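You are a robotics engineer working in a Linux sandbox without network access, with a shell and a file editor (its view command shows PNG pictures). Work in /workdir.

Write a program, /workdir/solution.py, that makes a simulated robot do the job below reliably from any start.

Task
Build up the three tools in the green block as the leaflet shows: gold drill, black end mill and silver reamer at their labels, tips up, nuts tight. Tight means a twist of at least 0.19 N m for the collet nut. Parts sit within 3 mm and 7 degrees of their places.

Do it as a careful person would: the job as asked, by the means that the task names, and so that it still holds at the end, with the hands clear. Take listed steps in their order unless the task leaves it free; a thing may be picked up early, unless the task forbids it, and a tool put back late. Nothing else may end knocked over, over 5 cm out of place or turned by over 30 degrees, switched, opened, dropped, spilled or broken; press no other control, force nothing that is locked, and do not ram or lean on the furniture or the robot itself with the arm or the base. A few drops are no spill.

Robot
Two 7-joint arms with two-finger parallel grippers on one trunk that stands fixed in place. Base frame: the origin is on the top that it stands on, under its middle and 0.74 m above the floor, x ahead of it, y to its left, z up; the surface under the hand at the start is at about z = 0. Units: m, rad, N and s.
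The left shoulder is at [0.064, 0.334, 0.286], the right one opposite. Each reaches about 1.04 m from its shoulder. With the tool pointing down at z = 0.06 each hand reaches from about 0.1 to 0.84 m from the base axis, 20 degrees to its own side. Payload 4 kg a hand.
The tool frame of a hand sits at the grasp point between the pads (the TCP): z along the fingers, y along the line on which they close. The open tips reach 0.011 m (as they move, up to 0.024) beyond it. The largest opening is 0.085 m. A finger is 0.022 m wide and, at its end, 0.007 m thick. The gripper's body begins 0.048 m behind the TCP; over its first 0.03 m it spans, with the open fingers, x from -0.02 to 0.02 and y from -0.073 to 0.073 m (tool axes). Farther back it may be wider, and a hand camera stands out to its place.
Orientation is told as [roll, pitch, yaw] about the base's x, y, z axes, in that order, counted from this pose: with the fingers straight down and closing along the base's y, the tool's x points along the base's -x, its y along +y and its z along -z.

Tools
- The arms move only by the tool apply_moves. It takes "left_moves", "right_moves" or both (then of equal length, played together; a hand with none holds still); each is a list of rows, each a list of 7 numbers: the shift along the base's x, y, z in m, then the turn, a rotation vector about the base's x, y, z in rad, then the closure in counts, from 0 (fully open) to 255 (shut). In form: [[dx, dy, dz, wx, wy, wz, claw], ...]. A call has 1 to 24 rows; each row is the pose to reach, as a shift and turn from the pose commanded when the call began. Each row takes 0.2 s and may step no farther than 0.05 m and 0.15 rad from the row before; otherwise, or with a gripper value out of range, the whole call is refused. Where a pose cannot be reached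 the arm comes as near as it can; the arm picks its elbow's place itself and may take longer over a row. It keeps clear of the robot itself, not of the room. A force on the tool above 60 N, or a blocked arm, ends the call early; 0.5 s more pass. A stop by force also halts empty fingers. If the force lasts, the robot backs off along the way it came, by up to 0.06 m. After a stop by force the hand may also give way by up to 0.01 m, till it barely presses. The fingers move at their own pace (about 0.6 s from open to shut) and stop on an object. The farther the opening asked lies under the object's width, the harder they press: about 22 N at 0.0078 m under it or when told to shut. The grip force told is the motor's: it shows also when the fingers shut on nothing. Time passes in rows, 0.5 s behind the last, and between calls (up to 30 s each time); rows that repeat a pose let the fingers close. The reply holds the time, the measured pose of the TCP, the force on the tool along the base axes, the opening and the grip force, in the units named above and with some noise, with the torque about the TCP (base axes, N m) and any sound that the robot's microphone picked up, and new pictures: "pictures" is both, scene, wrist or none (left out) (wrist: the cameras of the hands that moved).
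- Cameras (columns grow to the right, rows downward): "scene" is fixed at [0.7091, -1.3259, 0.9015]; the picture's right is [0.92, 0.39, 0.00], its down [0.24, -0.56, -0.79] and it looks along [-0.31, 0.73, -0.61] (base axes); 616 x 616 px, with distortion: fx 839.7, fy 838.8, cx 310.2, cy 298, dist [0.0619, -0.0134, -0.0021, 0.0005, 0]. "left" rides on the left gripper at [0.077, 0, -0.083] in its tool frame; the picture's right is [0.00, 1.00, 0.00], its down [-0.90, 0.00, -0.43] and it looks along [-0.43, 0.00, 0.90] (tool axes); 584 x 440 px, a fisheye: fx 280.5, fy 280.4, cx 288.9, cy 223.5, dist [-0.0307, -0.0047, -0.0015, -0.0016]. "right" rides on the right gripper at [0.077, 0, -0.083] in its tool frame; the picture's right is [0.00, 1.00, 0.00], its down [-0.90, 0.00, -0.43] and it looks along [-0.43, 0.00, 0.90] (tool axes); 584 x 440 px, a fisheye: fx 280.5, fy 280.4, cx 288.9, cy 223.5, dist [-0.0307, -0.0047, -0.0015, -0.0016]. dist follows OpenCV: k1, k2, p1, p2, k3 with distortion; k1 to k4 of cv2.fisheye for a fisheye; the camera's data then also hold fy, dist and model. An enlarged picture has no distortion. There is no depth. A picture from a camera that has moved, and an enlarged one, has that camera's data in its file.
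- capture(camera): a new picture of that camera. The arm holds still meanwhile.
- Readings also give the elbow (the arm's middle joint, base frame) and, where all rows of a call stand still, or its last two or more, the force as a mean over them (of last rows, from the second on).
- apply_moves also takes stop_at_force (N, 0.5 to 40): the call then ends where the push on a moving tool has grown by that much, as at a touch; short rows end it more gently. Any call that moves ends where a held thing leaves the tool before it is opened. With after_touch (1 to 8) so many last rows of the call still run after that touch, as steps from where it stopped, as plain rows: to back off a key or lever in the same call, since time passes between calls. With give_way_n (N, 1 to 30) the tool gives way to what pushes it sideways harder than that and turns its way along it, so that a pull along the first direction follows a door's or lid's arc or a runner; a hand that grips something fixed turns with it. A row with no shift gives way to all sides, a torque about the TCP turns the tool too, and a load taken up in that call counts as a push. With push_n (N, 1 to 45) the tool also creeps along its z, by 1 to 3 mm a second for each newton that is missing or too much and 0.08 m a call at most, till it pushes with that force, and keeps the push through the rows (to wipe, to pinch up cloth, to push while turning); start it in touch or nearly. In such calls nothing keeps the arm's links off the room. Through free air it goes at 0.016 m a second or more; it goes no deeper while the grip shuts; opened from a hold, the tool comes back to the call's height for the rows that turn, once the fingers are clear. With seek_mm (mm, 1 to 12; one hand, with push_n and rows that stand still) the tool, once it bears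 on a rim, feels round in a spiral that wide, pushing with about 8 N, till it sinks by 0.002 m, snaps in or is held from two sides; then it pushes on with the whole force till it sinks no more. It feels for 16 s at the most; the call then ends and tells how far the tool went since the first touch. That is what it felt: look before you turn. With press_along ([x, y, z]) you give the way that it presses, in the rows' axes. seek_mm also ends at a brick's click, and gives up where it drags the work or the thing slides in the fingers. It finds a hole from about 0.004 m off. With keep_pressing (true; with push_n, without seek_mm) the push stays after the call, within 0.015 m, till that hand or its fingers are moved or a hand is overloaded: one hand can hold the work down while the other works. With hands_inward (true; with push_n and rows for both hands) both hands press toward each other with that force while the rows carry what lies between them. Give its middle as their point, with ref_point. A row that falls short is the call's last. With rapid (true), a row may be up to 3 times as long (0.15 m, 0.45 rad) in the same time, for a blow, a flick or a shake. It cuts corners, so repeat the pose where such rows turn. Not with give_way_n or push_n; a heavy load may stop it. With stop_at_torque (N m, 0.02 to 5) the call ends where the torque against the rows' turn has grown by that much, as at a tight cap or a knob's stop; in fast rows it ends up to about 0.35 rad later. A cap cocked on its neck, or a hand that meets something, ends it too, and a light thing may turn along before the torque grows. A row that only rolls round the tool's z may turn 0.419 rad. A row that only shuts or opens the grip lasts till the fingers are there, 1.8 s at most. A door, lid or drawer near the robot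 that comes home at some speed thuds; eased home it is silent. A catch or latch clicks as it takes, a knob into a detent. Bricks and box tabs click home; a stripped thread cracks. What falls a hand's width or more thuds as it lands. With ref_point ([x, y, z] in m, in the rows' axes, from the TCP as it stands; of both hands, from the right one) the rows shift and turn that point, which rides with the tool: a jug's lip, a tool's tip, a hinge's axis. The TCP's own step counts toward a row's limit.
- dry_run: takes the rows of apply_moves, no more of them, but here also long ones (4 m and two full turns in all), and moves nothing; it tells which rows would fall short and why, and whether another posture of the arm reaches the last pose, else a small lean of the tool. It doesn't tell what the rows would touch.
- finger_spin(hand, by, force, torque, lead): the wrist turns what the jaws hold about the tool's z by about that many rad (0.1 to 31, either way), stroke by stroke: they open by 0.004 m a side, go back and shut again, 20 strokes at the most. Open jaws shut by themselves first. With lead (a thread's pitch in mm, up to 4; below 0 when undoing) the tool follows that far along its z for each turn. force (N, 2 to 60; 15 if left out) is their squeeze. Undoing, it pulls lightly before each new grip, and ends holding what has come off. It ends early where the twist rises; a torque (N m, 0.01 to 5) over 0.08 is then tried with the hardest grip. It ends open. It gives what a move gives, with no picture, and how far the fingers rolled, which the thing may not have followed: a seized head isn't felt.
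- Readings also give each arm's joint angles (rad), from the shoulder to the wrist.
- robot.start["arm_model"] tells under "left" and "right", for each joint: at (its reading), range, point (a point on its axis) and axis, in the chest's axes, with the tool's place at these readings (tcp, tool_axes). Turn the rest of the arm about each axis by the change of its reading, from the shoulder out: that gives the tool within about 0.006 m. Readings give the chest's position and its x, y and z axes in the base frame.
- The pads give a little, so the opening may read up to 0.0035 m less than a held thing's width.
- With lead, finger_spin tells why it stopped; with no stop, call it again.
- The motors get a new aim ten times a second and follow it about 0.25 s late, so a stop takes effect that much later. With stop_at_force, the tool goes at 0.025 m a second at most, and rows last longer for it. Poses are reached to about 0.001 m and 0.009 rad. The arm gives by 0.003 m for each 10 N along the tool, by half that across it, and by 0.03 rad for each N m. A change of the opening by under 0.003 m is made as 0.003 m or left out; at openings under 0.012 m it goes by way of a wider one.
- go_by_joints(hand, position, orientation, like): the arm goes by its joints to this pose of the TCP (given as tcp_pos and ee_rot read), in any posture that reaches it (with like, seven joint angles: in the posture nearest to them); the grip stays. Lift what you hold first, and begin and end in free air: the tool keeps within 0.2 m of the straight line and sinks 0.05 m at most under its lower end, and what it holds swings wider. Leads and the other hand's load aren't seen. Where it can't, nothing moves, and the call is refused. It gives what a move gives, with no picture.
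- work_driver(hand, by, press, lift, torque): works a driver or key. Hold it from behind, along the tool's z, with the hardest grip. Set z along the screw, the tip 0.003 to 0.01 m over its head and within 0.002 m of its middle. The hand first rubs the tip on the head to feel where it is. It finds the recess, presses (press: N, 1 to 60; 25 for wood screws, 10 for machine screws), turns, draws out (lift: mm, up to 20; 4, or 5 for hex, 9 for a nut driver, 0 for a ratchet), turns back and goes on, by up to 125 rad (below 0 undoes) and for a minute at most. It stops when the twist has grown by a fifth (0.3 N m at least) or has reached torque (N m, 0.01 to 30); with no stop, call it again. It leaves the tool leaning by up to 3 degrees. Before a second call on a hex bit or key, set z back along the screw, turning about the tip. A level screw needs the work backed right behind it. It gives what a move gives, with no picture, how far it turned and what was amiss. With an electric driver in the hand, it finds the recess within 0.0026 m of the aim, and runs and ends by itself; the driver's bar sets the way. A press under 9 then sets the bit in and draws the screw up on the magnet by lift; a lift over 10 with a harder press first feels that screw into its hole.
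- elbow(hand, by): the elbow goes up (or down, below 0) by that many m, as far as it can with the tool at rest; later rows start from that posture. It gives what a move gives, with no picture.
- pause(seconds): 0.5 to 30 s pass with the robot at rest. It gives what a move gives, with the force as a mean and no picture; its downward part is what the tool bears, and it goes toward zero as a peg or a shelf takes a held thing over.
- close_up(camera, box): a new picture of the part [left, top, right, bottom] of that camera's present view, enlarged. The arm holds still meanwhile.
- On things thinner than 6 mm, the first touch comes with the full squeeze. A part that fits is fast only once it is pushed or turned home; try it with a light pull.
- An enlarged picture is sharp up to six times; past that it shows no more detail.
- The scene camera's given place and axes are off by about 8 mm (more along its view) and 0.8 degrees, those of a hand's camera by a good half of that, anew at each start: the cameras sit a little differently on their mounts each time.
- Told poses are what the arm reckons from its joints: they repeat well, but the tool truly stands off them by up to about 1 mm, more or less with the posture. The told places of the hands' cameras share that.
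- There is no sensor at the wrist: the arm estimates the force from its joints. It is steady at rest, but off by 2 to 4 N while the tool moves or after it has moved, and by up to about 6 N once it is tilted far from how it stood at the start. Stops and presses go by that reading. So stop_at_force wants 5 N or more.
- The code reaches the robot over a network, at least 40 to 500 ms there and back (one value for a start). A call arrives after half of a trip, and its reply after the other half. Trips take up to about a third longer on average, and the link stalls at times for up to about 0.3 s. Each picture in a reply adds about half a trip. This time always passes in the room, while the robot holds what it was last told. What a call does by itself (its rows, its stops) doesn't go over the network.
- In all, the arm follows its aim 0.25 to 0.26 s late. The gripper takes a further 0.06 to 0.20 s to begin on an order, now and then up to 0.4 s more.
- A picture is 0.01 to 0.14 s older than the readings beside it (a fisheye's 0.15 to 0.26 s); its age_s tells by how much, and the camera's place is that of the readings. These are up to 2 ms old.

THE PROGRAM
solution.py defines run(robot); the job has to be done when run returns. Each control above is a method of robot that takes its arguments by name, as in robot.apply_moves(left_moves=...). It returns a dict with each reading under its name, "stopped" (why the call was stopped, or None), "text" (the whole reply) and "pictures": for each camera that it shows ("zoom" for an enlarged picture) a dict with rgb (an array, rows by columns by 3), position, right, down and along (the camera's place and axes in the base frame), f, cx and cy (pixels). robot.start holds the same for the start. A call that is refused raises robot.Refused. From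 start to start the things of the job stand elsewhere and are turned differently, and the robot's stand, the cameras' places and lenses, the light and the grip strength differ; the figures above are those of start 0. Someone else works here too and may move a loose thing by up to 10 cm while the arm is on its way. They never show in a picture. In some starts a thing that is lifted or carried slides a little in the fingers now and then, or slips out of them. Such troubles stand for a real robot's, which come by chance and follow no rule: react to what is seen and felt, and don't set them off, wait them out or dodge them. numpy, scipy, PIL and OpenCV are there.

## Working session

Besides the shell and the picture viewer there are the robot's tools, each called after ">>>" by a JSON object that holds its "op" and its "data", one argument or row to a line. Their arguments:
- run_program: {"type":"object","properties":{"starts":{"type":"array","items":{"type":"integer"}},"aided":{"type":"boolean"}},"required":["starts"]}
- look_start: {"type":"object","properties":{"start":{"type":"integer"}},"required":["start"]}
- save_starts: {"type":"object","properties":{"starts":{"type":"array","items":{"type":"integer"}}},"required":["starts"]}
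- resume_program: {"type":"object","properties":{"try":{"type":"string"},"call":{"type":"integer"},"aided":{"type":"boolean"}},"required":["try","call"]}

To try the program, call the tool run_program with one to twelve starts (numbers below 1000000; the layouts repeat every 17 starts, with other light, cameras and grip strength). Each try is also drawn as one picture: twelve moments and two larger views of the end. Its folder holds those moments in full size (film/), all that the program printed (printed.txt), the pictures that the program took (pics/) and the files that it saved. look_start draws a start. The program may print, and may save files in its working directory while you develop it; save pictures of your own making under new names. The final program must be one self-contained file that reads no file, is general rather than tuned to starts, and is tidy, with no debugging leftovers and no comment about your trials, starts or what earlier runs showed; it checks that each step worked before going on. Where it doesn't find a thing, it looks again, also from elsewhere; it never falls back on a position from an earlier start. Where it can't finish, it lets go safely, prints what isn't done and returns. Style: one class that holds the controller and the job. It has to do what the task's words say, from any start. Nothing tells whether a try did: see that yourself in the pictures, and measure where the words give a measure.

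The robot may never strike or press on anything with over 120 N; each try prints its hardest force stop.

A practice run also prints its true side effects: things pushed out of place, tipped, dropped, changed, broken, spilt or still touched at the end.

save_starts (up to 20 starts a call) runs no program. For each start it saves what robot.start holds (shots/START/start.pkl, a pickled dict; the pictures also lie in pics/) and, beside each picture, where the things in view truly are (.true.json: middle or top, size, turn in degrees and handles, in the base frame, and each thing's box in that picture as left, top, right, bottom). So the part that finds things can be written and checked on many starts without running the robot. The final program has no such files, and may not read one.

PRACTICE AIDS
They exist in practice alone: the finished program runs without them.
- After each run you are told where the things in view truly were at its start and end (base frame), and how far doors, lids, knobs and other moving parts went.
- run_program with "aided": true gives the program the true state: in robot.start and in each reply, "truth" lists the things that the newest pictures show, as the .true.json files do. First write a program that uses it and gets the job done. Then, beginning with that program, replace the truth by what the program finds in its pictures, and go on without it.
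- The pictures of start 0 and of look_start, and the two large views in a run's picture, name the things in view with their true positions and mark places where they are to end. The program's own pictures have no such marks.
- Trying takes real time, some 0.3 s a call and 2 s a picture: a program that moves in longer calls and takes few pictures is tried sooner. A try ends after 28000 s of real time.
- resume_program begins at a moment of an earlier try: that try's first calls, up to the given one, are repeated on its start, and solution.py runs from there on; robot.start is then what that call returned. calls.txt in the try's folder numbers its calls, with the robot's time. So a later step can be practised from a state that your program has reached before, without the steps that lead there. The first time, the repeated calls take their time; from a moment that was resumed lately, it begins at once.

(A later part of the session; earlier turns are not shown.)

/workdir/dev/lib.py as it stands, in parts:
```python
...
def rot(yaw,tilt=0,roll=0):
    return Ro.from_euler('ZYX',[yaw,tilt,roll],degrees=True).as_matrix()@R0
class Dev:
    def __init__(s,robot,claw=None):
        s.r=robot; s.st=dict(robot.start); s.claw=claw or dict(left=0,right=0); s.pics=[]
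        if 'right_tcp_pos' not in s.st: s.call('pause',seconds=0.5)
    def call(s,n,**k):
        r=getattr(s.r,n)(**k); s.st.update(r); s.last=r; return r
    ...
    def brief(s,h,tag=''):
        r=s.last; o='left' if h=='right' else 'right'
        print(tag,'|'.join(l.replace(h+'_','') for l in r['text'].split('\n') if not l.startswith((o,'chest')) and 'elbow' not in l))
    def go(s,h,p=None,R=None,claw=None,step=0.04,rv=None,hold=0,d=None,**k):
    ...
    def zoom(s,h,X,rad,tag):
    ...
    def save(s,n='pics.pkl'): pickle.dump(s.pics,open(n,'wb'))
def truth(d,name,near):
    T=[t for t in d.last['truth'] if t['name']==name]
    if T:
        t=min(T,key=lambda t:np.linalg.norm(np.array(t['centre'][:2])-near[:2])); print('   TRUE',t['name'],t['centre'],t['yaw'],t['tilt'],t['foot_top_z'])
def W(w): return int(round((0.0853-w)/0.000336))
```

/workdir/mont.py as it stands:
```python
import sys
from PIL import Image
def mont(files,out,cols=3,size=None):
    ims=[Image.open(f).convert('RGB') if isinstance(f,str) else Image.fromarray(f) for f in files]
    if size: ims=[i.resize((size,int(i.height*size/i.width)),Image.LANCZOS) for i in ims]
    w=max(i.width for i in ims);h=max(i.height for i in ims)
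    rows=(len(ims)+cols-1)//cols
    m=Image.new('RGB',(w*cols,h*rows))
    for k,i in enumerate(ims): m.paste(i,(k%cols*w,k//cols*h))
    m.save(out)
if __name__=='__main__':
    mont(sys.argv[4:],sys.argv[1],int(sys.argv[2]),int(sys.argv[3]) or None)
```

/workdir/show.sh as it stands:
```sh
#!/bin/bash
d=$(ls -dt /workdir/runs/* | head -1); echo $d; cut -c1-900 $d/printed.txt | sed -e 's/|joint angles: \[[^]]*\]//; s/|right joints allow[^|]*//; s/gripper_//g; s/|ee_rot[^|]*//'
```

View /tmp/a.png

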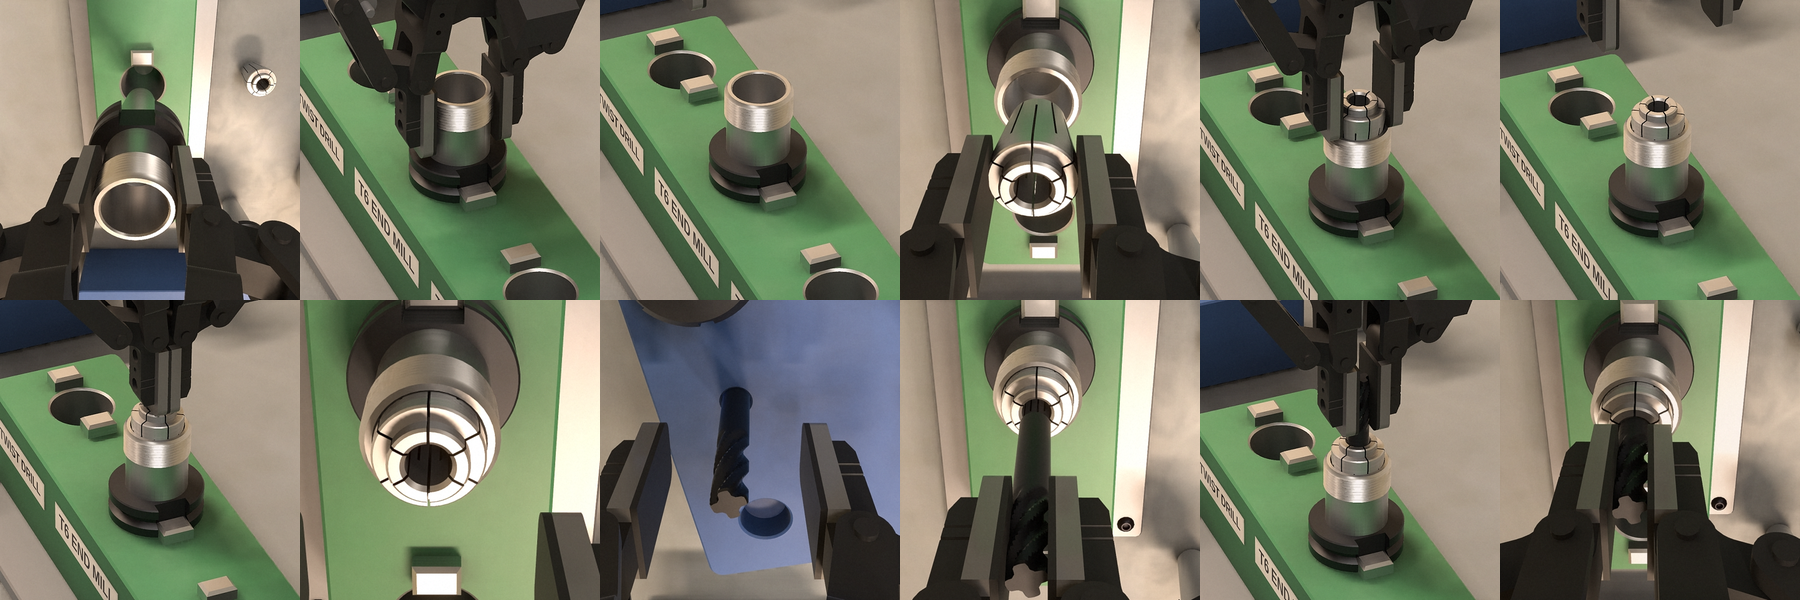

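```bash
cd /workdir; cat > solution.py <<'E'
import sys; sys.path.insert(0,'/workdir/dev')
from lib import *
def run(robot):
    d=Dev(robot,dict(left=0,right=255)); h='right'
    S=np.array([0.2971,-0.2686])
    def look(n,z):
        P=d.zoom('scene',[*S,z],0.07,'s'); d.last=dict(truth=P['truth']); truth(d,n,S)
    try:
        d.go(h,claw=W(0.04),hold=1); d.go(h,d=[0,0,0.07]); look('end mill',0.13)
        N=[0.517,-0.554]
        d.go(h,[*N,0.2],rot(146),claw=W(0.06)); d.go(h,[*N,0.052],rot(146),hold=1); d.zoom(h,[*N,0.04],0.045,'pre')
        d.go(h,claw=255,hold=2); d.brief(h,'grip'); d.go(h,d=[0,0,0.16]);  d.zoom(h,[*N,0.03],0.045,'left behind')
        d.go(h,[*S,0.21],rot(135),hold=2); d.brief(h); d.zoom(h,[*S,0.18],0.05,'held')
        d.go(h,[*S,0.16],rot(135),hold=2); d.brief(h); d.zoom(h,[*S,0.14],0.05,'held')
        d.go(h,d=[0,0,-0.035],stop_at_force=6,step=0.003); d.brief(h,'in'); look('collet nut',0.13); d.zoom(h,[*S,0.13],0.04,'held')
        for k in range(4):
            r=d.call('finger_spin',hand=h,by=12.5,lead=1.5,torque=0.3,force=15); d.brief(h,'spin'); print({k:v for k,v in r.items() if not k.startswith(('left','truth','text','pictures','chest'))}); look('collet nut',0.13)
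    finally: d.save()
E
```

```text
(no output)
```

>>> {"op": "resume_program", "data": {
  "try": "runs/008_start0",
  "call": 38,
  "aided": true
}}

```text
start 0: the program ran to its end; ended at 299 s after 30 calls; force stops 0; side effects: none; picture: runs/009_start0/film.png
truly, at the start (base frame, m): collet chuck middle [0.187, 0.009, 0.049], turned -23.0 degrees; collet middle [0.22, -0.332, 0.018], turned 100.0 degrees; twist drill middle [0.469, -0.522, 0.044], turned -34.0 degrees; collet chuck middle [0.318, -0.168, 0.049], turned -52.0 degrees; collet middle [0.626, -0.586, 0.018], turned 29.0 degrees; end mill middle [0.508, -0.462, 0.041], turned -34.0 degrees; collet chuck middle [0.108, -0.218, 0.049], turned -8.0 degrees; collet middle [0.337, -0.529, 0.018], turned -154.0 degrees; reamer middle [0.429, -0.582, 0.046], turned -34.0 degrees; collet nut middle [0.477, -0.614, 0.035], turned -34.0 degrees; collet nut middle [0.517, -0.554, 0.035], turned -34.0 degrees; collet nut middle [0.557, -0.494, 0.035], turned -34.0 degrees; leaflet middle [0.547, -0.086, 0.133], turned -35.0 degrees; collet stand middle [0.469, -0.522, 0.012], turned -34.0 degrees
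truly, at the end (base frame, m): collet chuck middle [0.187, 0.009, 0.049], turned -23.0 degrees; collet middle [0.22, -0.332, 0.018], turned 100.0 degrees; twist drill middle [0.469, -0.522, 0.044], turned -34.0 degrees; collet chuck middle [0.297, -0.269, 0.063], turned -45.0 degrees; collet middle [0.297, -0.269, 0.106], turned 72.0 degrees; end mill middle [0.297, -0.269, 0.123], turned -34.0 degrees; collet chuck middle [0.108, -0.218, 0.049], turned -8.0 degrees; collet middle [0.337, -0.529, 0.018], turned -154.0 degrees; reamer middle [0.429, -0.582, 0.046], turned -34.0 degrees; collet nut middle [0.477, -0.614, 0.035], turned -34.0 degrees; collet nut middle [0.297, -0.269, 0.113], turned -89.0 degrees; collet nut middle [0.557, -0.494, 0.035], turned -34.0 degrees; blue holder stand middle [0.071, -0.099, 0.028], turned -45.0 degrees; leaflet middle [0.547, -0.086, 0.133], turned -35.0 degrees; collet stand middle [0.469, -0.522, 0.012], turned -34.0 degrees
5]|ee_rot: [0.009, 0.0, -0.653]|ft_force: [1.9, 0.1, 0.7]|mean force: [1.68, -0.09, 0.6]|torque: [0.03, 0.33, 0.19]|gripper_width: 0.0637|gripper_force: 0.0|joint angles: [1.351, 0.84, 1.838, 2.419, -0.894, 1.196, -2.758]|fingers rolled: 12.497|strokes: 5
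{'stopped': None, 'time': 193.0, 'right_tcp_pos': [0.2963, -0.2679, 0.1315], 'right_ee_rot': [0.009, 0.0, -0.653], 'right_ft_force': [1.9, 0.1, 0.7], 'right_mean force': [1.68, -0.09, 0.6], 'right_torque': [0.03, 0.33, 0.19], 'right_gripper_width': 0.0637, 'right_gripper_force': 0.0, 'right_joint angles': [1.351, 0.84, 1.838, 2.419, -0.894, 1.196, -2.758], 'right_elbow': [0.1419, -0.023, 0.5621], 'fingers rolled': 12.497, 'strokes': 5}
   TRUE collet nut [0.297, -0.269, 0.113] -33.0 0 [0.102, 0.124]
spin time: 268.7|tcp_pos: [0.2974, -0.2683, 0.1382]|ee_rot: [0.011, 0.002, -0.562]|ft_force: [0.6, -2.0, 0.6]|mean force: [0.42, -2.64, 0.36]|torque: [0.37, 0.05, 0.26]|gripper_width: 0.0637|gripper_force: 0.1|joint angles: [1.333, 0.901, 1.904, 2.403, -0.892, 1.288, -2.62]|fingers rolled: 12.497|strokes: 5
{'stopped': None, 'time': 268.7, 'right_tcp_pos': [0.2974, -0.2683, 0.1382], 'right_ee_rot': [0.011, 0.002, -0.562], 'right_ft_force': [0.6, -2.0, 0.6], 'right_mean force': [0.42, -2.64, 0.36], 'right_torque': [0.37, 0.05, 0.26], 'right_gripper_width': 0.0637, 'right_gripper_force': 0.1, 'right_joint angles': [1.333, 0.901, 1.904, 2.403, -0.892, 1.288, -2.62], 'right_elbow': [0.152, -0.0091, 0.542], 'fingers rolled': 12.497, 'strokes': 5}
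   TRUE collet nut [0.297, -0.269, 0.113] -90.0 0 [0.102, 0.124]
spin time: 298.5|tcp_pos: [0.2973, -0.2684, 0.1411]|ee_rot: [0.007, -0.011, 0.876]|ft_force: [0.4, 0.3, 1.2]|mean force: [0.36, 0.25, 1.19]|torque: [-0.1, -0.08, 0.3]|gripper_width: 0.0632|gripper_force: 0.1|joint angles: [1.415, 0.529, 1.642, 2.398, -0.703, 0.92, -1.553]|fingers rolled: 2.217|strokes: 3|stopped: the twist at the wrist rose to the torque asked for
{'stopped': 'the twist at the wrist rose to the torque asked for', 'time': 298.5, 'right_tcp_pos': [0.2973, -0.2684, 0.1411], 'right_ee_rot': [0.007, -0.011, 0.876], 'right_ft_force': [0.4, 0.3, 1.2], 'right_mean force': [0.36, 0.25, 1.19], 'right_torque': [-0.1, -0.08, 0.3], 'right_gripper_width': 0.0632, 'right_gripper_force': 0.1, 'right_joint angles': [1.415, 0.529, 1.642, 2.398, -0.703, 0.92, -1.553], 'right_elbow': [0.106, -0.1173, 0.6461], 'fingers rolled': 2.217, 'strokes': 3}
   TRUE collet nut [0.297, -0.269, 0.113] -89.0 0 [0.102, 0.124]
```

```bash
cd /workdir; ./show.sh; d=$(ls -dt runs/* | head -1); tail -3 $d/calls.txt; python3 mont.py /tmp/a.png 6 300 $(ls $d/pics/*zoom.png)
```

```text
/workdir/runs/009_start0
   TRUE end mill [0.297, -0.269, 0.123] -34.0 0 [0.088, 0.158]
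grip time: 69.8|tcp_pos: [0.5172, -0.5533, 0.0522]|ft_force: [1.9, -2.3, 2.4]|mean force: [1.73, -2.27, 2.63]|torque: [0.32, 0.16, 0.22]|width: 0.0421|force: 22.2
 time: 74.5|tcp_pos: [0.2977, -0.2683, 0.2098]|ft_force: [1.6, -1.0, -0.7]|mean force: [1.45, -0.59, -0.64]|torque: [0.18, 0.15, 0.15]|width: 0.0421|force: 22.1
 time: 76.3|tcp_pos: [0.2974, -0.2691, 0.1594]|ft_force: [0.9, -1.7, 1.6]|mean force: [1.23, -1.5, 1.15]|torque: [0.2, 0.19, 0.09]|width: 0.0421|force: 21.7
!! time: 79.2|tcp_pos: [0.297, -0.269, 0.1361]|ft_force: [-0.2, 0.9, -3.5]|torque: [-0.11, -0.04, 0.14]|width: 0.0421|force: 22.1|stopped in row 10 (right hand): the force on the tool changed by as much as was asked; the commanded pose now lies on the row's line, as far along as the tool got
in time: 79.2|tcp_pos: [0.297, -0.269, 0.1361]|ft_force: [-0.2, 0.9, -3.5]|torque: [-0.11, -0.04, 0.14]|width: 0.0421|force: 22.1|stopped in row 10 (right hand): the force on the tool changed by as much as was asked; the commanded pose now lies on the row's line, as far along as the tool got
   TRUE collet nut [0.297, -0.269, 0.119] -45.0 0 [0.108, 0.13]
spin time: 132.3|tcp_pos: [0.2968, -0.2685, 0.1337]|ft_force: [0.0, 0.2, 2.1]|mean force: [0.09, -0.06, 1.88]|torque: [-0.07, -0.08, 0.06]|width: 0.0637|force: 0.0|fingers rolled: 12.497|strokes: 5
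{'stopped': None, 'time': 132.3, 'right_tcp_pos': [0.2968, -0.2685, 0.1337], 'right_ee_rot': [-0.003, 0.0, -0.714], 'right_ft_force': [0.0, 0.2, 2.1], 'right_mean force': [0.09, -0.06, 1.88], 'right_torque': [-0.07, -0.08, 0.06], 'right_width': 0.0637, 'right_force': 0.0, 'right_joint angles': [1.326, 0.946, 1.913, 2.405, -0.906, 1.314, -2.752], 'right_elbow': [0.1571, 0.0009, 0.5271], 'fingers rolled': 12.497, 'strokes': 5}
   TRUE collet nut [0.297, -0.268, 0.116] -40.0 0 [0.105, 0.127]
spin time: 193.0|tcp_pos: [0.2963, -0.2679, 0.1315]|ft_force: [1.9, 0.1, 0.7]|mean force: [1.68, -0.09, 0.6]|torque: [0.03, 0.33, 0.19]|width: 0.0637|force: 0.0|fingers rolled: 12.497|strokes: 5
{'stopped': None, 'time': 193.0, 'right_tcp_pos': [0.2963, -0.2679, 0.1315], 'right_ee_rot': [0.009, 0.0, -0.653], 'right_ft_force': [1.9, 0.1, 0.7], 'right_mean force': [1.68, -0.09, 0.6], 'right_torque': [0.03, 0.33, 0.19], 'right_width': 0.0637, 'right_force': 0.0, 'right_joint angles': [1.351, 0.84, 1.838, 2.419, -0.894, 1.196, -2.758], 'right_elbow': [0.1419, -0.023, 0.5621], 'fingers rolled': 12.497, 'strokes': 5}
   TRUE collet nut [0.297, -0.269, 0.113] -33.0 0 [0.102, 0.124]
spin time: 268.7|tcp_pos: [0.2974, -0.2683, 0.1382]|ft_force: [0.6, -2.0, 0.6]|mean force: [0.42, -2.64, 0.36]|torque: [0.37, 0.05, 0.26]|width: 0.0637|force: 0.1|fingers rolled: 12.497|strokes: 5
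{'stopped': None, 'time': 268.7, 'right_tcp_pos': [0.2974, -0.2683, 0.1382], 'right_ee_rot': [0.011, 0.002, -0.562], 'right_ft_force': [0.6, -2.0, 0.6], 'right_mean force': [0.42, -2.64, 0.36], 'right_torque': [0.37, 0.05, 0.26], 'right_width': 0.0637, 'right_force': 0.1, 'right_joint angles': [1.333, 0.901, 1.904, 2.403, -0.892, 1.288, -2.62], 'right_elbow': [0.152, -0.0091, 0.542], 'fingers rolled': 12.497, 'strokes': 5}
   TRUE collet nut [0.297, -0.269, 0.113] -90.0 0 [0.102, 0.124]
spin time: 298.5|tcp_pos: [0.2973, -0.2684, 0.1411]|ft_force: [0.4, 0.3, 1.2]|mean force: [0.36, 0.25, 1.19]|torque: [-0.1, -0.08, 0.3]|width: 0.0632|force: 0.1|fingers rolled: 2.217|strokes: 3|stopped: the twist at the wrist rose to the torque asked for
{'stopped': 'the twist at the wrist rose to the torque asked for', 'time': 298.5, 'right_tcp_pos': [0.2973, -0.2684, 0.1411], 'right_ee_rot': [0.007, -0.011, 0.876], 'right_ft_force': [0.4, 0.3, 1.2], 'right_mean force': [0.36, 0.25, 1.19], 'right_torque': [-0.1, -0.08, 0.3], 'right_width': 0.0632, 'right_force': 0.1, 'right_joint angles': [1.415, 0.529, 1.642, 2.398, -0.703, 0.92, -1.553], 'right_elbow': [0.106, -0.1173, 0.6461], 'fingers rolled': 2.217, 'strokes': 3}
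   TRUE collet nut [0.297, -0.269, 0.113] -89.0 0 [0.102, 0.124]
66 298.5 s finger_spin
67 298.7 s capture
68 299.0 s close_up
```

View /tmp/a.png

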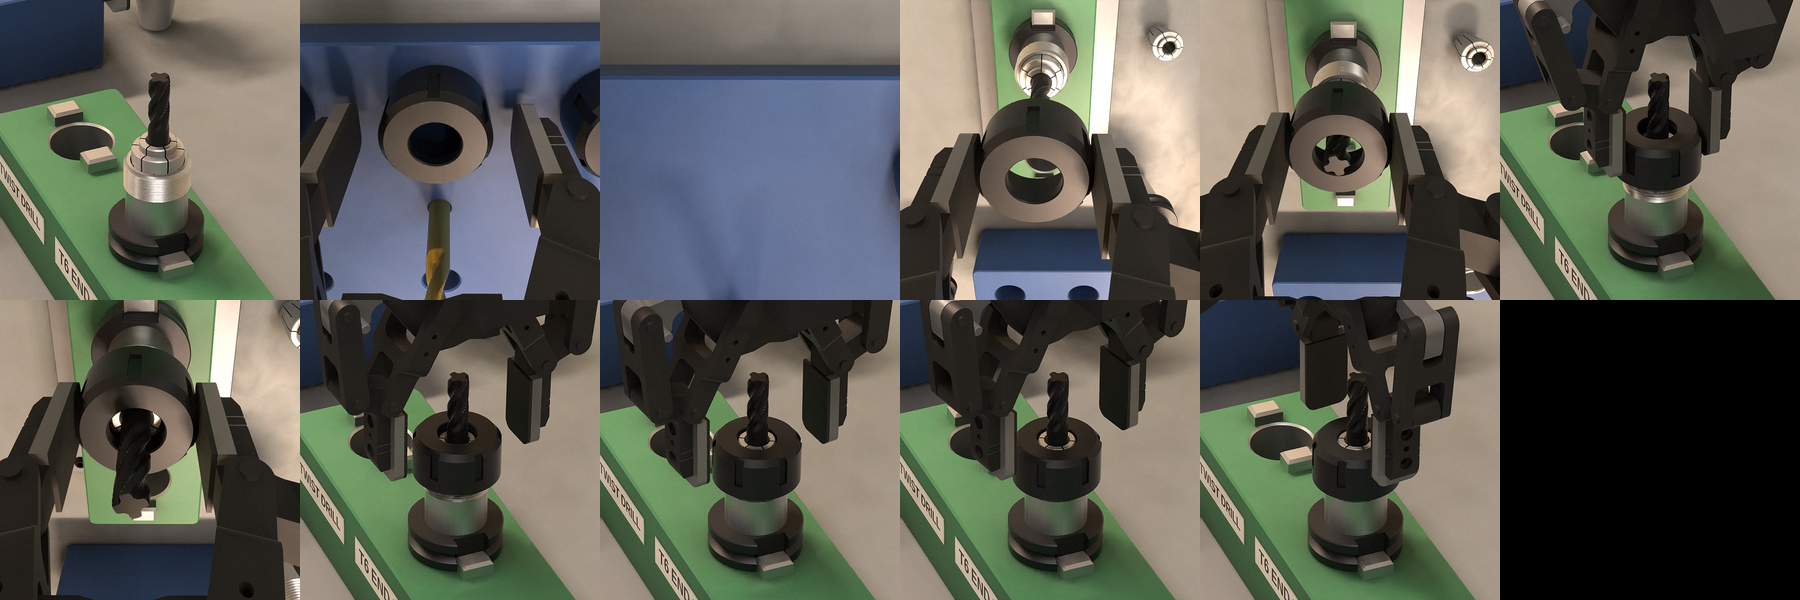

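```bash
cd /workdir; sed -n 1,24p runs/009_start0/calls.txt | tr '\n' ';'; sed -n 38,60p runs/009_start0/calls.txt | tr '\n' ';'; cat > solution.py <<'E'
import sys; sys.path.insert(0,'/workdir/dev')
from lib import *
def run(robot):
    d=Dev(robot,dict(left=0,right=255)); h='right'
    S=np.array([0.2971,-0.2686]); t0=time.time()
    def say(tag):
        T=[t for t in d.last.get('truth',[]) if t['name']=='collet nut' and t['centre'][2]>0.08]; s=d.st
        print(f"{tag} real {time.time()-t0:.0f} sim {s['time']} p {s[h+'_tcp_pos']} yaw {np.degrees(s[h+'_ee_rot'][2]):.1f} F {s[h+'_ft_force']} T {s[h+'_torque']} w {s[h+'_gripper_width']} q {s[h+'_joint angles']} nut {[(t['centre'][2],t['yaw'],t['tilt']) for t in T]} {d.last['stopped']}")
    def turn(a,dz=0,step=0.4,**k):
        n=int(np.ceil(abs(a)/step)); 
        d.call('apply_moves',right_moves=[[0,0,dz*i/n,0,0,a*i/n,d.claw[h]] for i in range(1,n+1)],**k)
    try:
        say('start'); d.go(h,claw=W(0.056),hold=0); say('open')
        turn(2.6); say('back')
        for k in range(7):
            d.go(h,claw=255); say('shut')
            try: turn(-4.2,stop_at_torque=0.3,push_n=4)
            except robot.Refused as e: print(e); turn(-4.2,stop_at_torque=0.3,push_n=4,step=0.18)
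            say('turn')
            if d.last['stopped']: break
            d.go(h,claw=W(0.056)); turn(4.2); say('back')
    finally: d.save()
E
```

```text
1 3.8 s apply_moves;2 5.3 s apply_moves;3 6.6 s apply_moves;4 8.3 s apply_moves;5 9.8 s apply_moves;6 11.6 s apply_moves;7 11.8 s close_up;8 13.4 s apply_moves;9 15.7 s apply_moves;10 15.9 s close_up;11 17.4 s apply_moves;12 18.6 s apply_moves;13 18.7 s close_up;14 21.9 s apply_moves;15 23.4 s apply_moves;16 25.1 s apply_moves;17 26.6 s apply_moves;18 30.1 s apply_moves;19 30.3 s close_up;20 33.8 s apply_moves;21 34.0 s close_up;22 35.6 s apply_moves;23 36.7 s apply_moves;24 36.9 s close_up;38 60.2 s apply_moves;39 61.7 s apply_moves;40 62.8 s apply_moves;41 63.0 s capture;42 63.3 s close_up;43 66.1 s apply_moves;44 67.8 s apply_moves;45 68.0 s close_up;46 69.8 s apply_moves;47 71.3 s apply_moves;48 71.5 s close_up;49 74.5 s apply_moves;50 74.7 s close_up;51 76.3 s apply_moves;52 76.5 s close_up;53 79.2 s apply_moves;54 79.4 s capture;55 79.7 s close_up;56 80.0 s close_up;57 132.3 s finger_spin;58 132.5 s capture;59 132.8 s close_up;60 193.0 s finger_spin;
```

>>> {"op": "resume_program", "data": {
  "try": "runs/009_start0",
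  "call": 56,
  "aided": true
}}

```text
start 0: the program crashed; ended at 80 s after 0 calls; force stops 0; side effects: collet nut is still touched; picture: runs/010_start0/film.png
truly, at the start (base frame, m): collet chuck middle [0.187, 0.009, 0.049], turned -23.0 degrees; collet middle [0.22, -0.332, 0.018], turned 100.0 degrees; twist drill middle [0.469, -0.522, 0.044], turned -34.0 degrees; collet chuck middle [0.318, -0.168, 0.049], turned -52.0 degrees; collet middle [0.626, -0.586, 0.018], turned 29.0 degrees; end mill middle [0.508, -0.462, 0.041], turned -34.0 degrees; collet chuck middle [0.108, -0.218, 0.049], turned -8.0 degrees; collet middle [0.337, -0.529, 0.018], turned -154.0 degrees; reamer middle [0.429, -0.582, 0.046], turned -34.0 degrees; collet nut middle [0.477, -0.614, 0.035], turned -34.0 degrees; collet nut middle [0.517, -0.554, 0.035], turned -34.0 degrees; collet nut middle [0.557, -0.494, 0.035], turned -34.0 degrees; leaflet middle [0.547, -0.086, 0.133], turned -35.0 degrees; collet stand middle [0.469, -0.522, 0.012], turned -34.0 degrees
truly, at the end (base frame, m): collet chuck middle [0.187, 0.009, 0.049], turned -23.0 degrees; collet middle [0.22, -0.332, 0.018], turned 100.0 degrees; twist drill middle [0.469, -0.522, 0.044], turned -34.0 degrees; collet chuck middle [0.297, -0.269, 0.063], turned -45.0 degrees; collet middle [0.297, -0.269, 0.106], turned 72.0 degrees; end mill middle [0.297, -0.269, 0.123], turned -34.0 degrees; collet chuck middle [0.108, -0.218, 0.049], turned -8.0 degrees; collet middle [0.337, -0.529, 0.018], turned -154.0 degrees; reamer middle [0.429, -0.582, 0.046], turned -34.0 degrees; collet nut middle [0.477, -0.614, 0.035], turned -34.0 degrees; collet nut middle [0.297, -0.269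, 0.119], turned -45.0 degrees; collet nut middle [0.557, -0.494, 0.035], turned -34.0 degrees; blue holder stand middle [0.071, -0.099, 0.028], turned -45.0 degrees; leaflet middle [0.547, -0.086, 0.133], turned -35.0 degrees; collet stand middle [0.469, -0.522, 0.012], turned -34.0 degrees
Traceback (most recent call last):
  File "solution.py", line 13, in run
    say('start'); d.go(h,claw=W(0.056),hold=0); say('open')
    ~~~^^^^^^^^^
  File "solution.py", line 7, in say
    T=[t for t in d.last.get('truth',[]) if t['name']=='collet nut' and t['centre'][2]>0.08]; s=d.st
                  ^^^^^^
AttributeError: 'Dev' object has no attribute 'last'
```

```bash
cd /workdir; ./show.sh
```

```text
/workdir/runs/010_start0
Traceback (most recent call last):
  File "solution.py", line 13, in run
    say('start'); d.go(h,claw=W(0.056),hold=0); say('open')
    ~~~^^^^^^^^^
  File "solution.py", line 7, in say
    T=[t for t in d.last.get('truth',[]) if t['name']=='collet nut' and t['centre'][2]>0.08]; s=d.st
                  ^^^^^^
AttributeError: 'Dev' object has no attribute 'last'
```

```bash
cd /workdir; sed -i "s/s.pics=\[\]$/s.pics=[]; s.last=robot.start/" dev/lib.py
```

```text
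(no output)
```

>>> {"op": "resume_program", "data": {
  "try": "runs/009_start0",
  "call": 56,
  "aided": true
}}

```text
start 0: the program ran to its end; ended at 177 s after 28 calls; force stops 0; side effects: collet nut is still touched; picture: runs/011_start0/film.png
truly, at the start (base frame, m): collet chuck middle [0.187, 0.009, 0.049], turned -23.0 degrees; collet middle [0.22, -0.332, 0.018], turned 100.0 degrees; twist drill middle [0.469, -0.522, 0.044], turned -34.0 degrees; collet chuck middle [0.318, -0.168, 0.049], turned -52.0 degrees; collet middle [0.626, -0.586, 0.018], turned 29.0 degrees; end mill middle [0.508, -0.462, 0.041], turned -34.0 degrees; collet chuck middle [0.108, -0.218, 0.049], turned -8.0 degrees; collet middle [0.337, -0.529, 0.018], turned -154.0 degrees; reamer middle [0.429, -0.582, 0.046], turned -34.0 degrees; collet nut middle [0.477, -0.614, 0.035], turned -34.0 degrees; collet nut middle [0.517, -0.554, 0.035], turned -34.0 degrees; collet nut middle [0.557, -0.494, 0.035], turned -34.0 degrees; leaflet middle [0.547, -0.086, 0.133], turned -35.0 degrees; collet stand middle [0.469, -0.522, 0.012], turned -34.0 degrees
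truly, at the end (base frame, m): collet chuck middle [0.187, 0.009, 0.049], turned -23.0 degrees; collet middle [0.22, -0.332, 0.018], turned 100.0 degrees; twist drill middle [0.469, -0.522, 0.044], turned -34.0 degrees; collet chuck middle [0.297, -0.269, 0.063], turned -44.0 degrees; collet middle [0.297, -0.269, 0.106], turned 73.0 degrees; end mill middle [0.297, -0.269, 0.123], turned -33.0 degrees; collet chuck middle [0.108, -0.218, 0.049], turned -8.0 degrees; collet middle [0.337, -0.529, 0.018], turned -154.0 degrees; reamer middle [0.429, -0.582, 0.046], turned -34.0 degrees; collet nut middle [0.477, -0.614, 0.035], turned -34.0 degrees; collet nut middle [0.297, -0.269, 0.113], turned -41.0 degrees; collet nut middle [0.557, -0.494, 0.035], turned -34.0 degrees; blue holder stand middle [0.071, -0.099, 0.028], turned -45.0 degrees; leaflet middle [0.547, -0.086, 0.133], turned -35.0 degrees; collet stand middle [0.469, -0.522, 0.012], turned -34.0 degrees
 0.188, -0.405, 2.37, 0.131, 0.604, -2.789] nut [(0.116, -47.0, 0)] None
back real 128 sim 125.7 p [0.2974, -0.2683, 0.1308] yaw -75.8 F [2.1, -2.7, 0.6] T [0.36, 0.27, 0.15] w 0.0564 q [-0.782, 0.784, -1.597, 2.351, 0.932, 1.059, 0.41] nut [(0.116, -47.0, 0)] None
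shut real 131 sim 127.4 p [0.297, -0.2685, 0.131] yaw -76.1 F [1.6, -2.1, 1.7] T [0.45, 0.26, 0.2] w 0.0421 q [-0.775, 0.777, -1.592, 2.353, 0.932, 1.059, 0.401] nut [(0.116, -47.0, 0)] None
turn real 154 sim 134.4 p [0.297, -0.2688, 0.1299] yaw 43.0 F [-0.9, -2.1, 5.1] T [0.25, 0.07, 0.28] w 0.0421 q [-0.086, 0.19, -0.384, 2.375, 0.131, 0.592, -2.791] nut [(0.115, 72.0, 0)] None
back real 162 sim 140.0 p [0.2973, -0.2683, 0.1294] yaw -75.9 F [-0.4, 0.8, -0.5] T [-0.04, -0.13, 0.14] w 0.0564 q [-0.771, 0.826, -1.627, 2.356, 0.962, 1.1, 0.36] nut [(0.115, 72.0, 0)] None
shut real 166 sim 141.8 p [0.2972, -0.2685, 0.1295] yaw -76.1 F [-0.4, 1.4, -0.1] T [-0.15, -0.1, 0.08] w 0.0421 q [-0.773, 0.824, -1.627, 2.358, 0.962, 1.098, 0.358] nut [(0.115, 72.0, 0)] None
turn real 215 sim 153.3 p [0.2971, -0.269, 0.1282] yaw 43.4 F [0.3, -1.1, 6.2] T [0.18, 0.07, 0.21] w 0.0421 q [-0.11, 0.199, -0.412, 2.375, 0.145, 0.59, -2.8] nut [(0.114, -168.0, 0)] None
back real 222 sim 158.7 p [0.2981, -0.2689, 0.1274] yaw -76.0 F [1.4, -0.6, 0.1] T [-0.02, 0.14, 0.18] w 0.0564 q [-0.768, 0.799, -1.597, 2.36, 0.958, 1.07, 0.374] nut [(0.114, -168.0, 0)] None
shut real 225 sim 160.2 p [0.2974, -0.2689, 0.1272] yaw -76.2 F [1.5, -0.8, 0.6] T [0.05, 0.16, 0.19] w 0.0421 q [-0.768, 0.798, -1.597, 2.361, 0.958, 1.066, 0.37] nut [(0.114, -168.0, 0)] None
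turn real 257 sim 168.3 p [0.2971, -0.2687, 0.1253] yaw 43.4 F [-1.3, -0.3, 5.8] T [0.38, -0.22, 0.29] w 0.0421 q [-0.079, 0.204, -0.374, 2.381, 0.136, 0.576, -2.789] nut [(0.113, -37.0, 0)] None
back real 266 sim 173.7 p [0.2981, -0.2687, 0.1248] yaw -76.2 F [2.3, -1.3, 1.5] T [0.24, 0.28, 0.09] w 0.0564 q [-0.766, 0.784, -1.569, 2.36, 0.953, 1.04, 0.393] nut [(0.113, -37.0, 0)] None
shut real 270 sim 175.5 p [0.2974, -0.2691, 0.1247] yaw -76.2 F [-0.3, -2.4, 2.3] T [0.28, 0.28, 0.17] w 0.0421 q [-0.766, 0.782, -1.569, 2.363, 0.951, 1.038, 0.391] nut [(0.113, -37.0, 0)] None
turn real 278 sim 177.3 p [0.2972, -0.2681, 0.1237] yaw -102.3 F [0.3, -1.5, -0.2] T [0.54, -0.05, 0.15] w 0.0421 q [-0.768, 0.663, -1.461, 2.368, 0.88, 0.908, 0.054] nut [(0.113, -41.0, 0)] stopped in row 2 (right hand): the torque grew by the amount asked; the commanded pose is now the measured one
```

```bash
cd /workdir; ./show.sh
```

```text
/workdir/runs/011_start0
start real 0 sim 80.0 p [0.2971, -0.2689, 0.1362] yaw 134.9 F [-0.3, 0.5, -4.2] T [-0.1, -0.04, 0.13] w 0.0421 q [0.621, 0.148, 0.424, 2.386, -0.105, 0.621, -0.906] nut [(0.119, -45.0, 0)] None
open real 4 sim 81.2 p [0.2972, -0.2688, 0.1363] yaw 134.9 F [-0.5, 0.8, -0.8] T [-0.1, -0.05, 0.13] w 0.0564 q [0.621, 0.148, 0.422, 2.388, -0.105, 0.621, -0.904] nut [(0.119, -45.0, 0)] None
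back real 7 sim 84.0 p [0.2978, -0.2688, 0.137] yaw -75.9 F [0.7, -2.2, -0.1] T [0.39, 0.06, 0.2] w 0.0564 q [-0.757, 0.436, -1.285, 2.344, 0.62, 0.77, 0.845] nut [(0.119, -45.0, 0)] None
shut real 13 sim 85.9 p [0.2973, -0.2691, 0.137] yaw -76.0 F [1.4, -0.6, -0.5] T [0.18, 0.18, 0.21] w 0.0421 q [-0.761, 0.433, -1.286, 2.347, 0.62, 0.764, 0.845] nut [(0.119, -45.0, 0)] None
turn real 39 sim 92.9 p [0.2976, -0.2687, 0.1357] yaw 43.0 F [-1.1, 0.1, 2.4] T [0.13, 0.02, 0.21] w 0.0421 q [0.082, 0.159, -0.188, 2.368, 0.052, 0.616, -2.702] nut [(0.118, 74.0, 0)] None
back real 48 sim 98.1 p [0.2976, -0.2686, 0.1338] yaw -76.0 F [-0.3, -3.2, 0.0] T [0.45, -0.19, 0.06] w 0.0564 q [-0.784, 0.799, -1.625, 2.347, 0.935, 1.091, 0.391] nut [(0.118, 74.0, 0)] None
shut real 52 sim 99.7 p [0.2971, -0.2687, 0.1351] yaw -76.1 F [-0.5, -4.9, -0.7] T [0.66, -0.17, 0.13] w 0.0421 q [-0.785, 0.794, -1.628, 2.347, 0.93, 1.091, 0.391] nut [(0.118, 74.0, 0)] None
turn real 75 sim 106.7 p [0.2974, -0.2688, 0.1335] yaw 43.1 F [-0.3, -3.6, 3.4] T [0.39, 0.0, 0.24] w 0.0421 q [-0.127, 0.185, -0.426, 2.365, 0.133, 0.613, -2.789] nut [(0.117, -166.0, 0)] None
back real 86 sim 111.9 p [0.2973, -0.2692, 0.1321] yaw -76.2 F [-1.6, -2.8, 0.7] T [0.49, -0.14, 0.27] w 0.0564 q [-0.791, 0.787, -1.613, 2.354, 0.937, 1.066, 0.396] nut [(0.117, -166.0, 0)] None
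shut real 91 sim 113.5 p [0.2971, -0.269, 0.1326] yaw -76.4 F [-1.7, -2.1, 0.9] T [0.4, -0.16, 0.24] w 0.0421 q [-0.789, 0.784, -1.613, 2.354, 0.934, 1.066, 0.393] nut [(0.117, -166.0, 0)] None
turn real 121 sim 120.5 p [0.2975, -0.2685, 0.1313] yaw 43.1 F [0.6, -1.7, 6.1] T [0.26, 0.04, 0.23] w 0.0421 q [-0.106, 0.188, -0.405, 2.37, 0.131, 0.604, -2.789] nut [(0.116, -47.0, 0)] None
back real 128 sim 125.7 p [0.2974, -0.2683, 0.1308] yaw -75.8 F [2.1, -2.7, 0.6] T [0.36, 0.27, 0.15] w 0.0564 q [-0.782, 0.784, -1.597, 2.351, 0.932, 1.059, 0.41] nut [(0.116, -47.0, 0)] None
shut real 131 sim 127.4 p [0.297, -0.2685, 0.131] yaw -76.1 F [1.6, -2.1, 1.7] T [0.45, 0.26, 0.2] w 0.0421 q [-0.775, 0.777, -1.592, 2.353, 0.932, 1.059, 0.401] nut [(0.116, -47.0, 0)] None
turn real 154 sim 134.4 p [0.297, -0.2688, 0.1299] yaw 43.0 F [-0.9, -2.1, 5.1] T [0.25, 0.07, 0.28] w 0.0421 q [-0.086, 0.19, -0.384, 2.375, 0.131, 0.592, -2.791] nut [(0.115, 72.0, 0)] None
back real 162 sim 140.0 p [0.2973, -0.2683, 0.1294] yaw -75.9 F [-0.4, 0.8, -0.5] T [-0.04, -0.13, 0.14] w 0.0564 q [-0.771, 0.826, -1.627, 2.356, 0.962, 1.1, 0.36] nut [(0.115, 72.0, 0)] None
shut real 166 sim 141.8 p [0.2972, -0.2685, 0.1295] yaw -76.1 F [-0.4, 1.4, -0.1] T [-0.15, -0.1, 0.08] w 0.0421 q [-0.773, 0.824, -1.627, 2.358, 0.962, 1.098, 0.358] nut [(0.115, 72.0, 0)] None
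turn real 215 sim 153.3 p [0.2971, -0.269, 0.1282] yaw 43.4 F [0.3, -1.1, 6.2] T [0.18, 0.07, 0.21] w 0.0421 q [-0.11, 0.199, -0.412, 2.375, 0.145, 0.59, -2.8] nut [(0.114, -168.0, 0)] None
back real 222 sim 158.7 p [0.2981, -0.2689, 0.1274] yaw -76.0 F [1.4, -0.6, 0.1] T [-0.02, 0.14, 0.18] w 0.0564 q [-0.768, 0.799, -1.597, 2.36, 0.958, 1.07, 0.374] nut [(0.114, -168.0, 0)] None
shut real 225 sim 160.2 p [0.2974, -0.2689, 0.1272] yaw -76.2 F [1.5, -0.8, 0.6] T [0.05, 0.16, 0.19] w 0.0421 q [-0.768, 0.798, -1.597, 2.361, 0.958, 1.066, 0.37] nut [(0.114, -168.0, 0)] None
turn real 257 sim 168.3 p [0.2971, -0.2687, 0.1253] yaw 43.4 F [-1.3, -0.3, 5.8] T [0.38, -0.22, 0.29] w 0.0421 q [-0.079, 0.204, -0.374, 2.381, 0.136, 0.576, -2.789] nut [(0.113, -37.0, 0)] None
back real 266 sim 173.7 p [0.2981, -0.2687, 0.1248] yaw -76.2 F [2.3, -1.3, 1.5] T [0.24, 0.28, 0.09] w 0.0564 q [-0.766, 0.784, -1.569, 2.36, 0.953, 1.04, 0.393] nut [(0.113, -37.0, 0)] None
shut real 270 sim 175.5 p [0.2974, -0.2691, 0.1247] yaw -76.2 F [-0.3, -2.4, 2.3] T [0.28, 0.28, 0.17] w 0.0421 q [-0.766, 0.782, -1.569, 2.363, 0.951, 1.038, 0.391] nut [(0.113, -37.0, 0)] None
turn real 278 sim 177.3 p [0.2972, -0.2681, 0.1237] yaw -102.3 F [0.3, -1.5, -0.2] T [0.54, -0.05, 0.15] w 0.0421 q [-0.768, 0.663, -1.461, 2.368, 0.88, 0.908, 0.054] nut [(0.113, -41.0, 0)] stopped in row 2 (right hand): the torque grew by the amount asked; the commanded pose is now the measured one
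```

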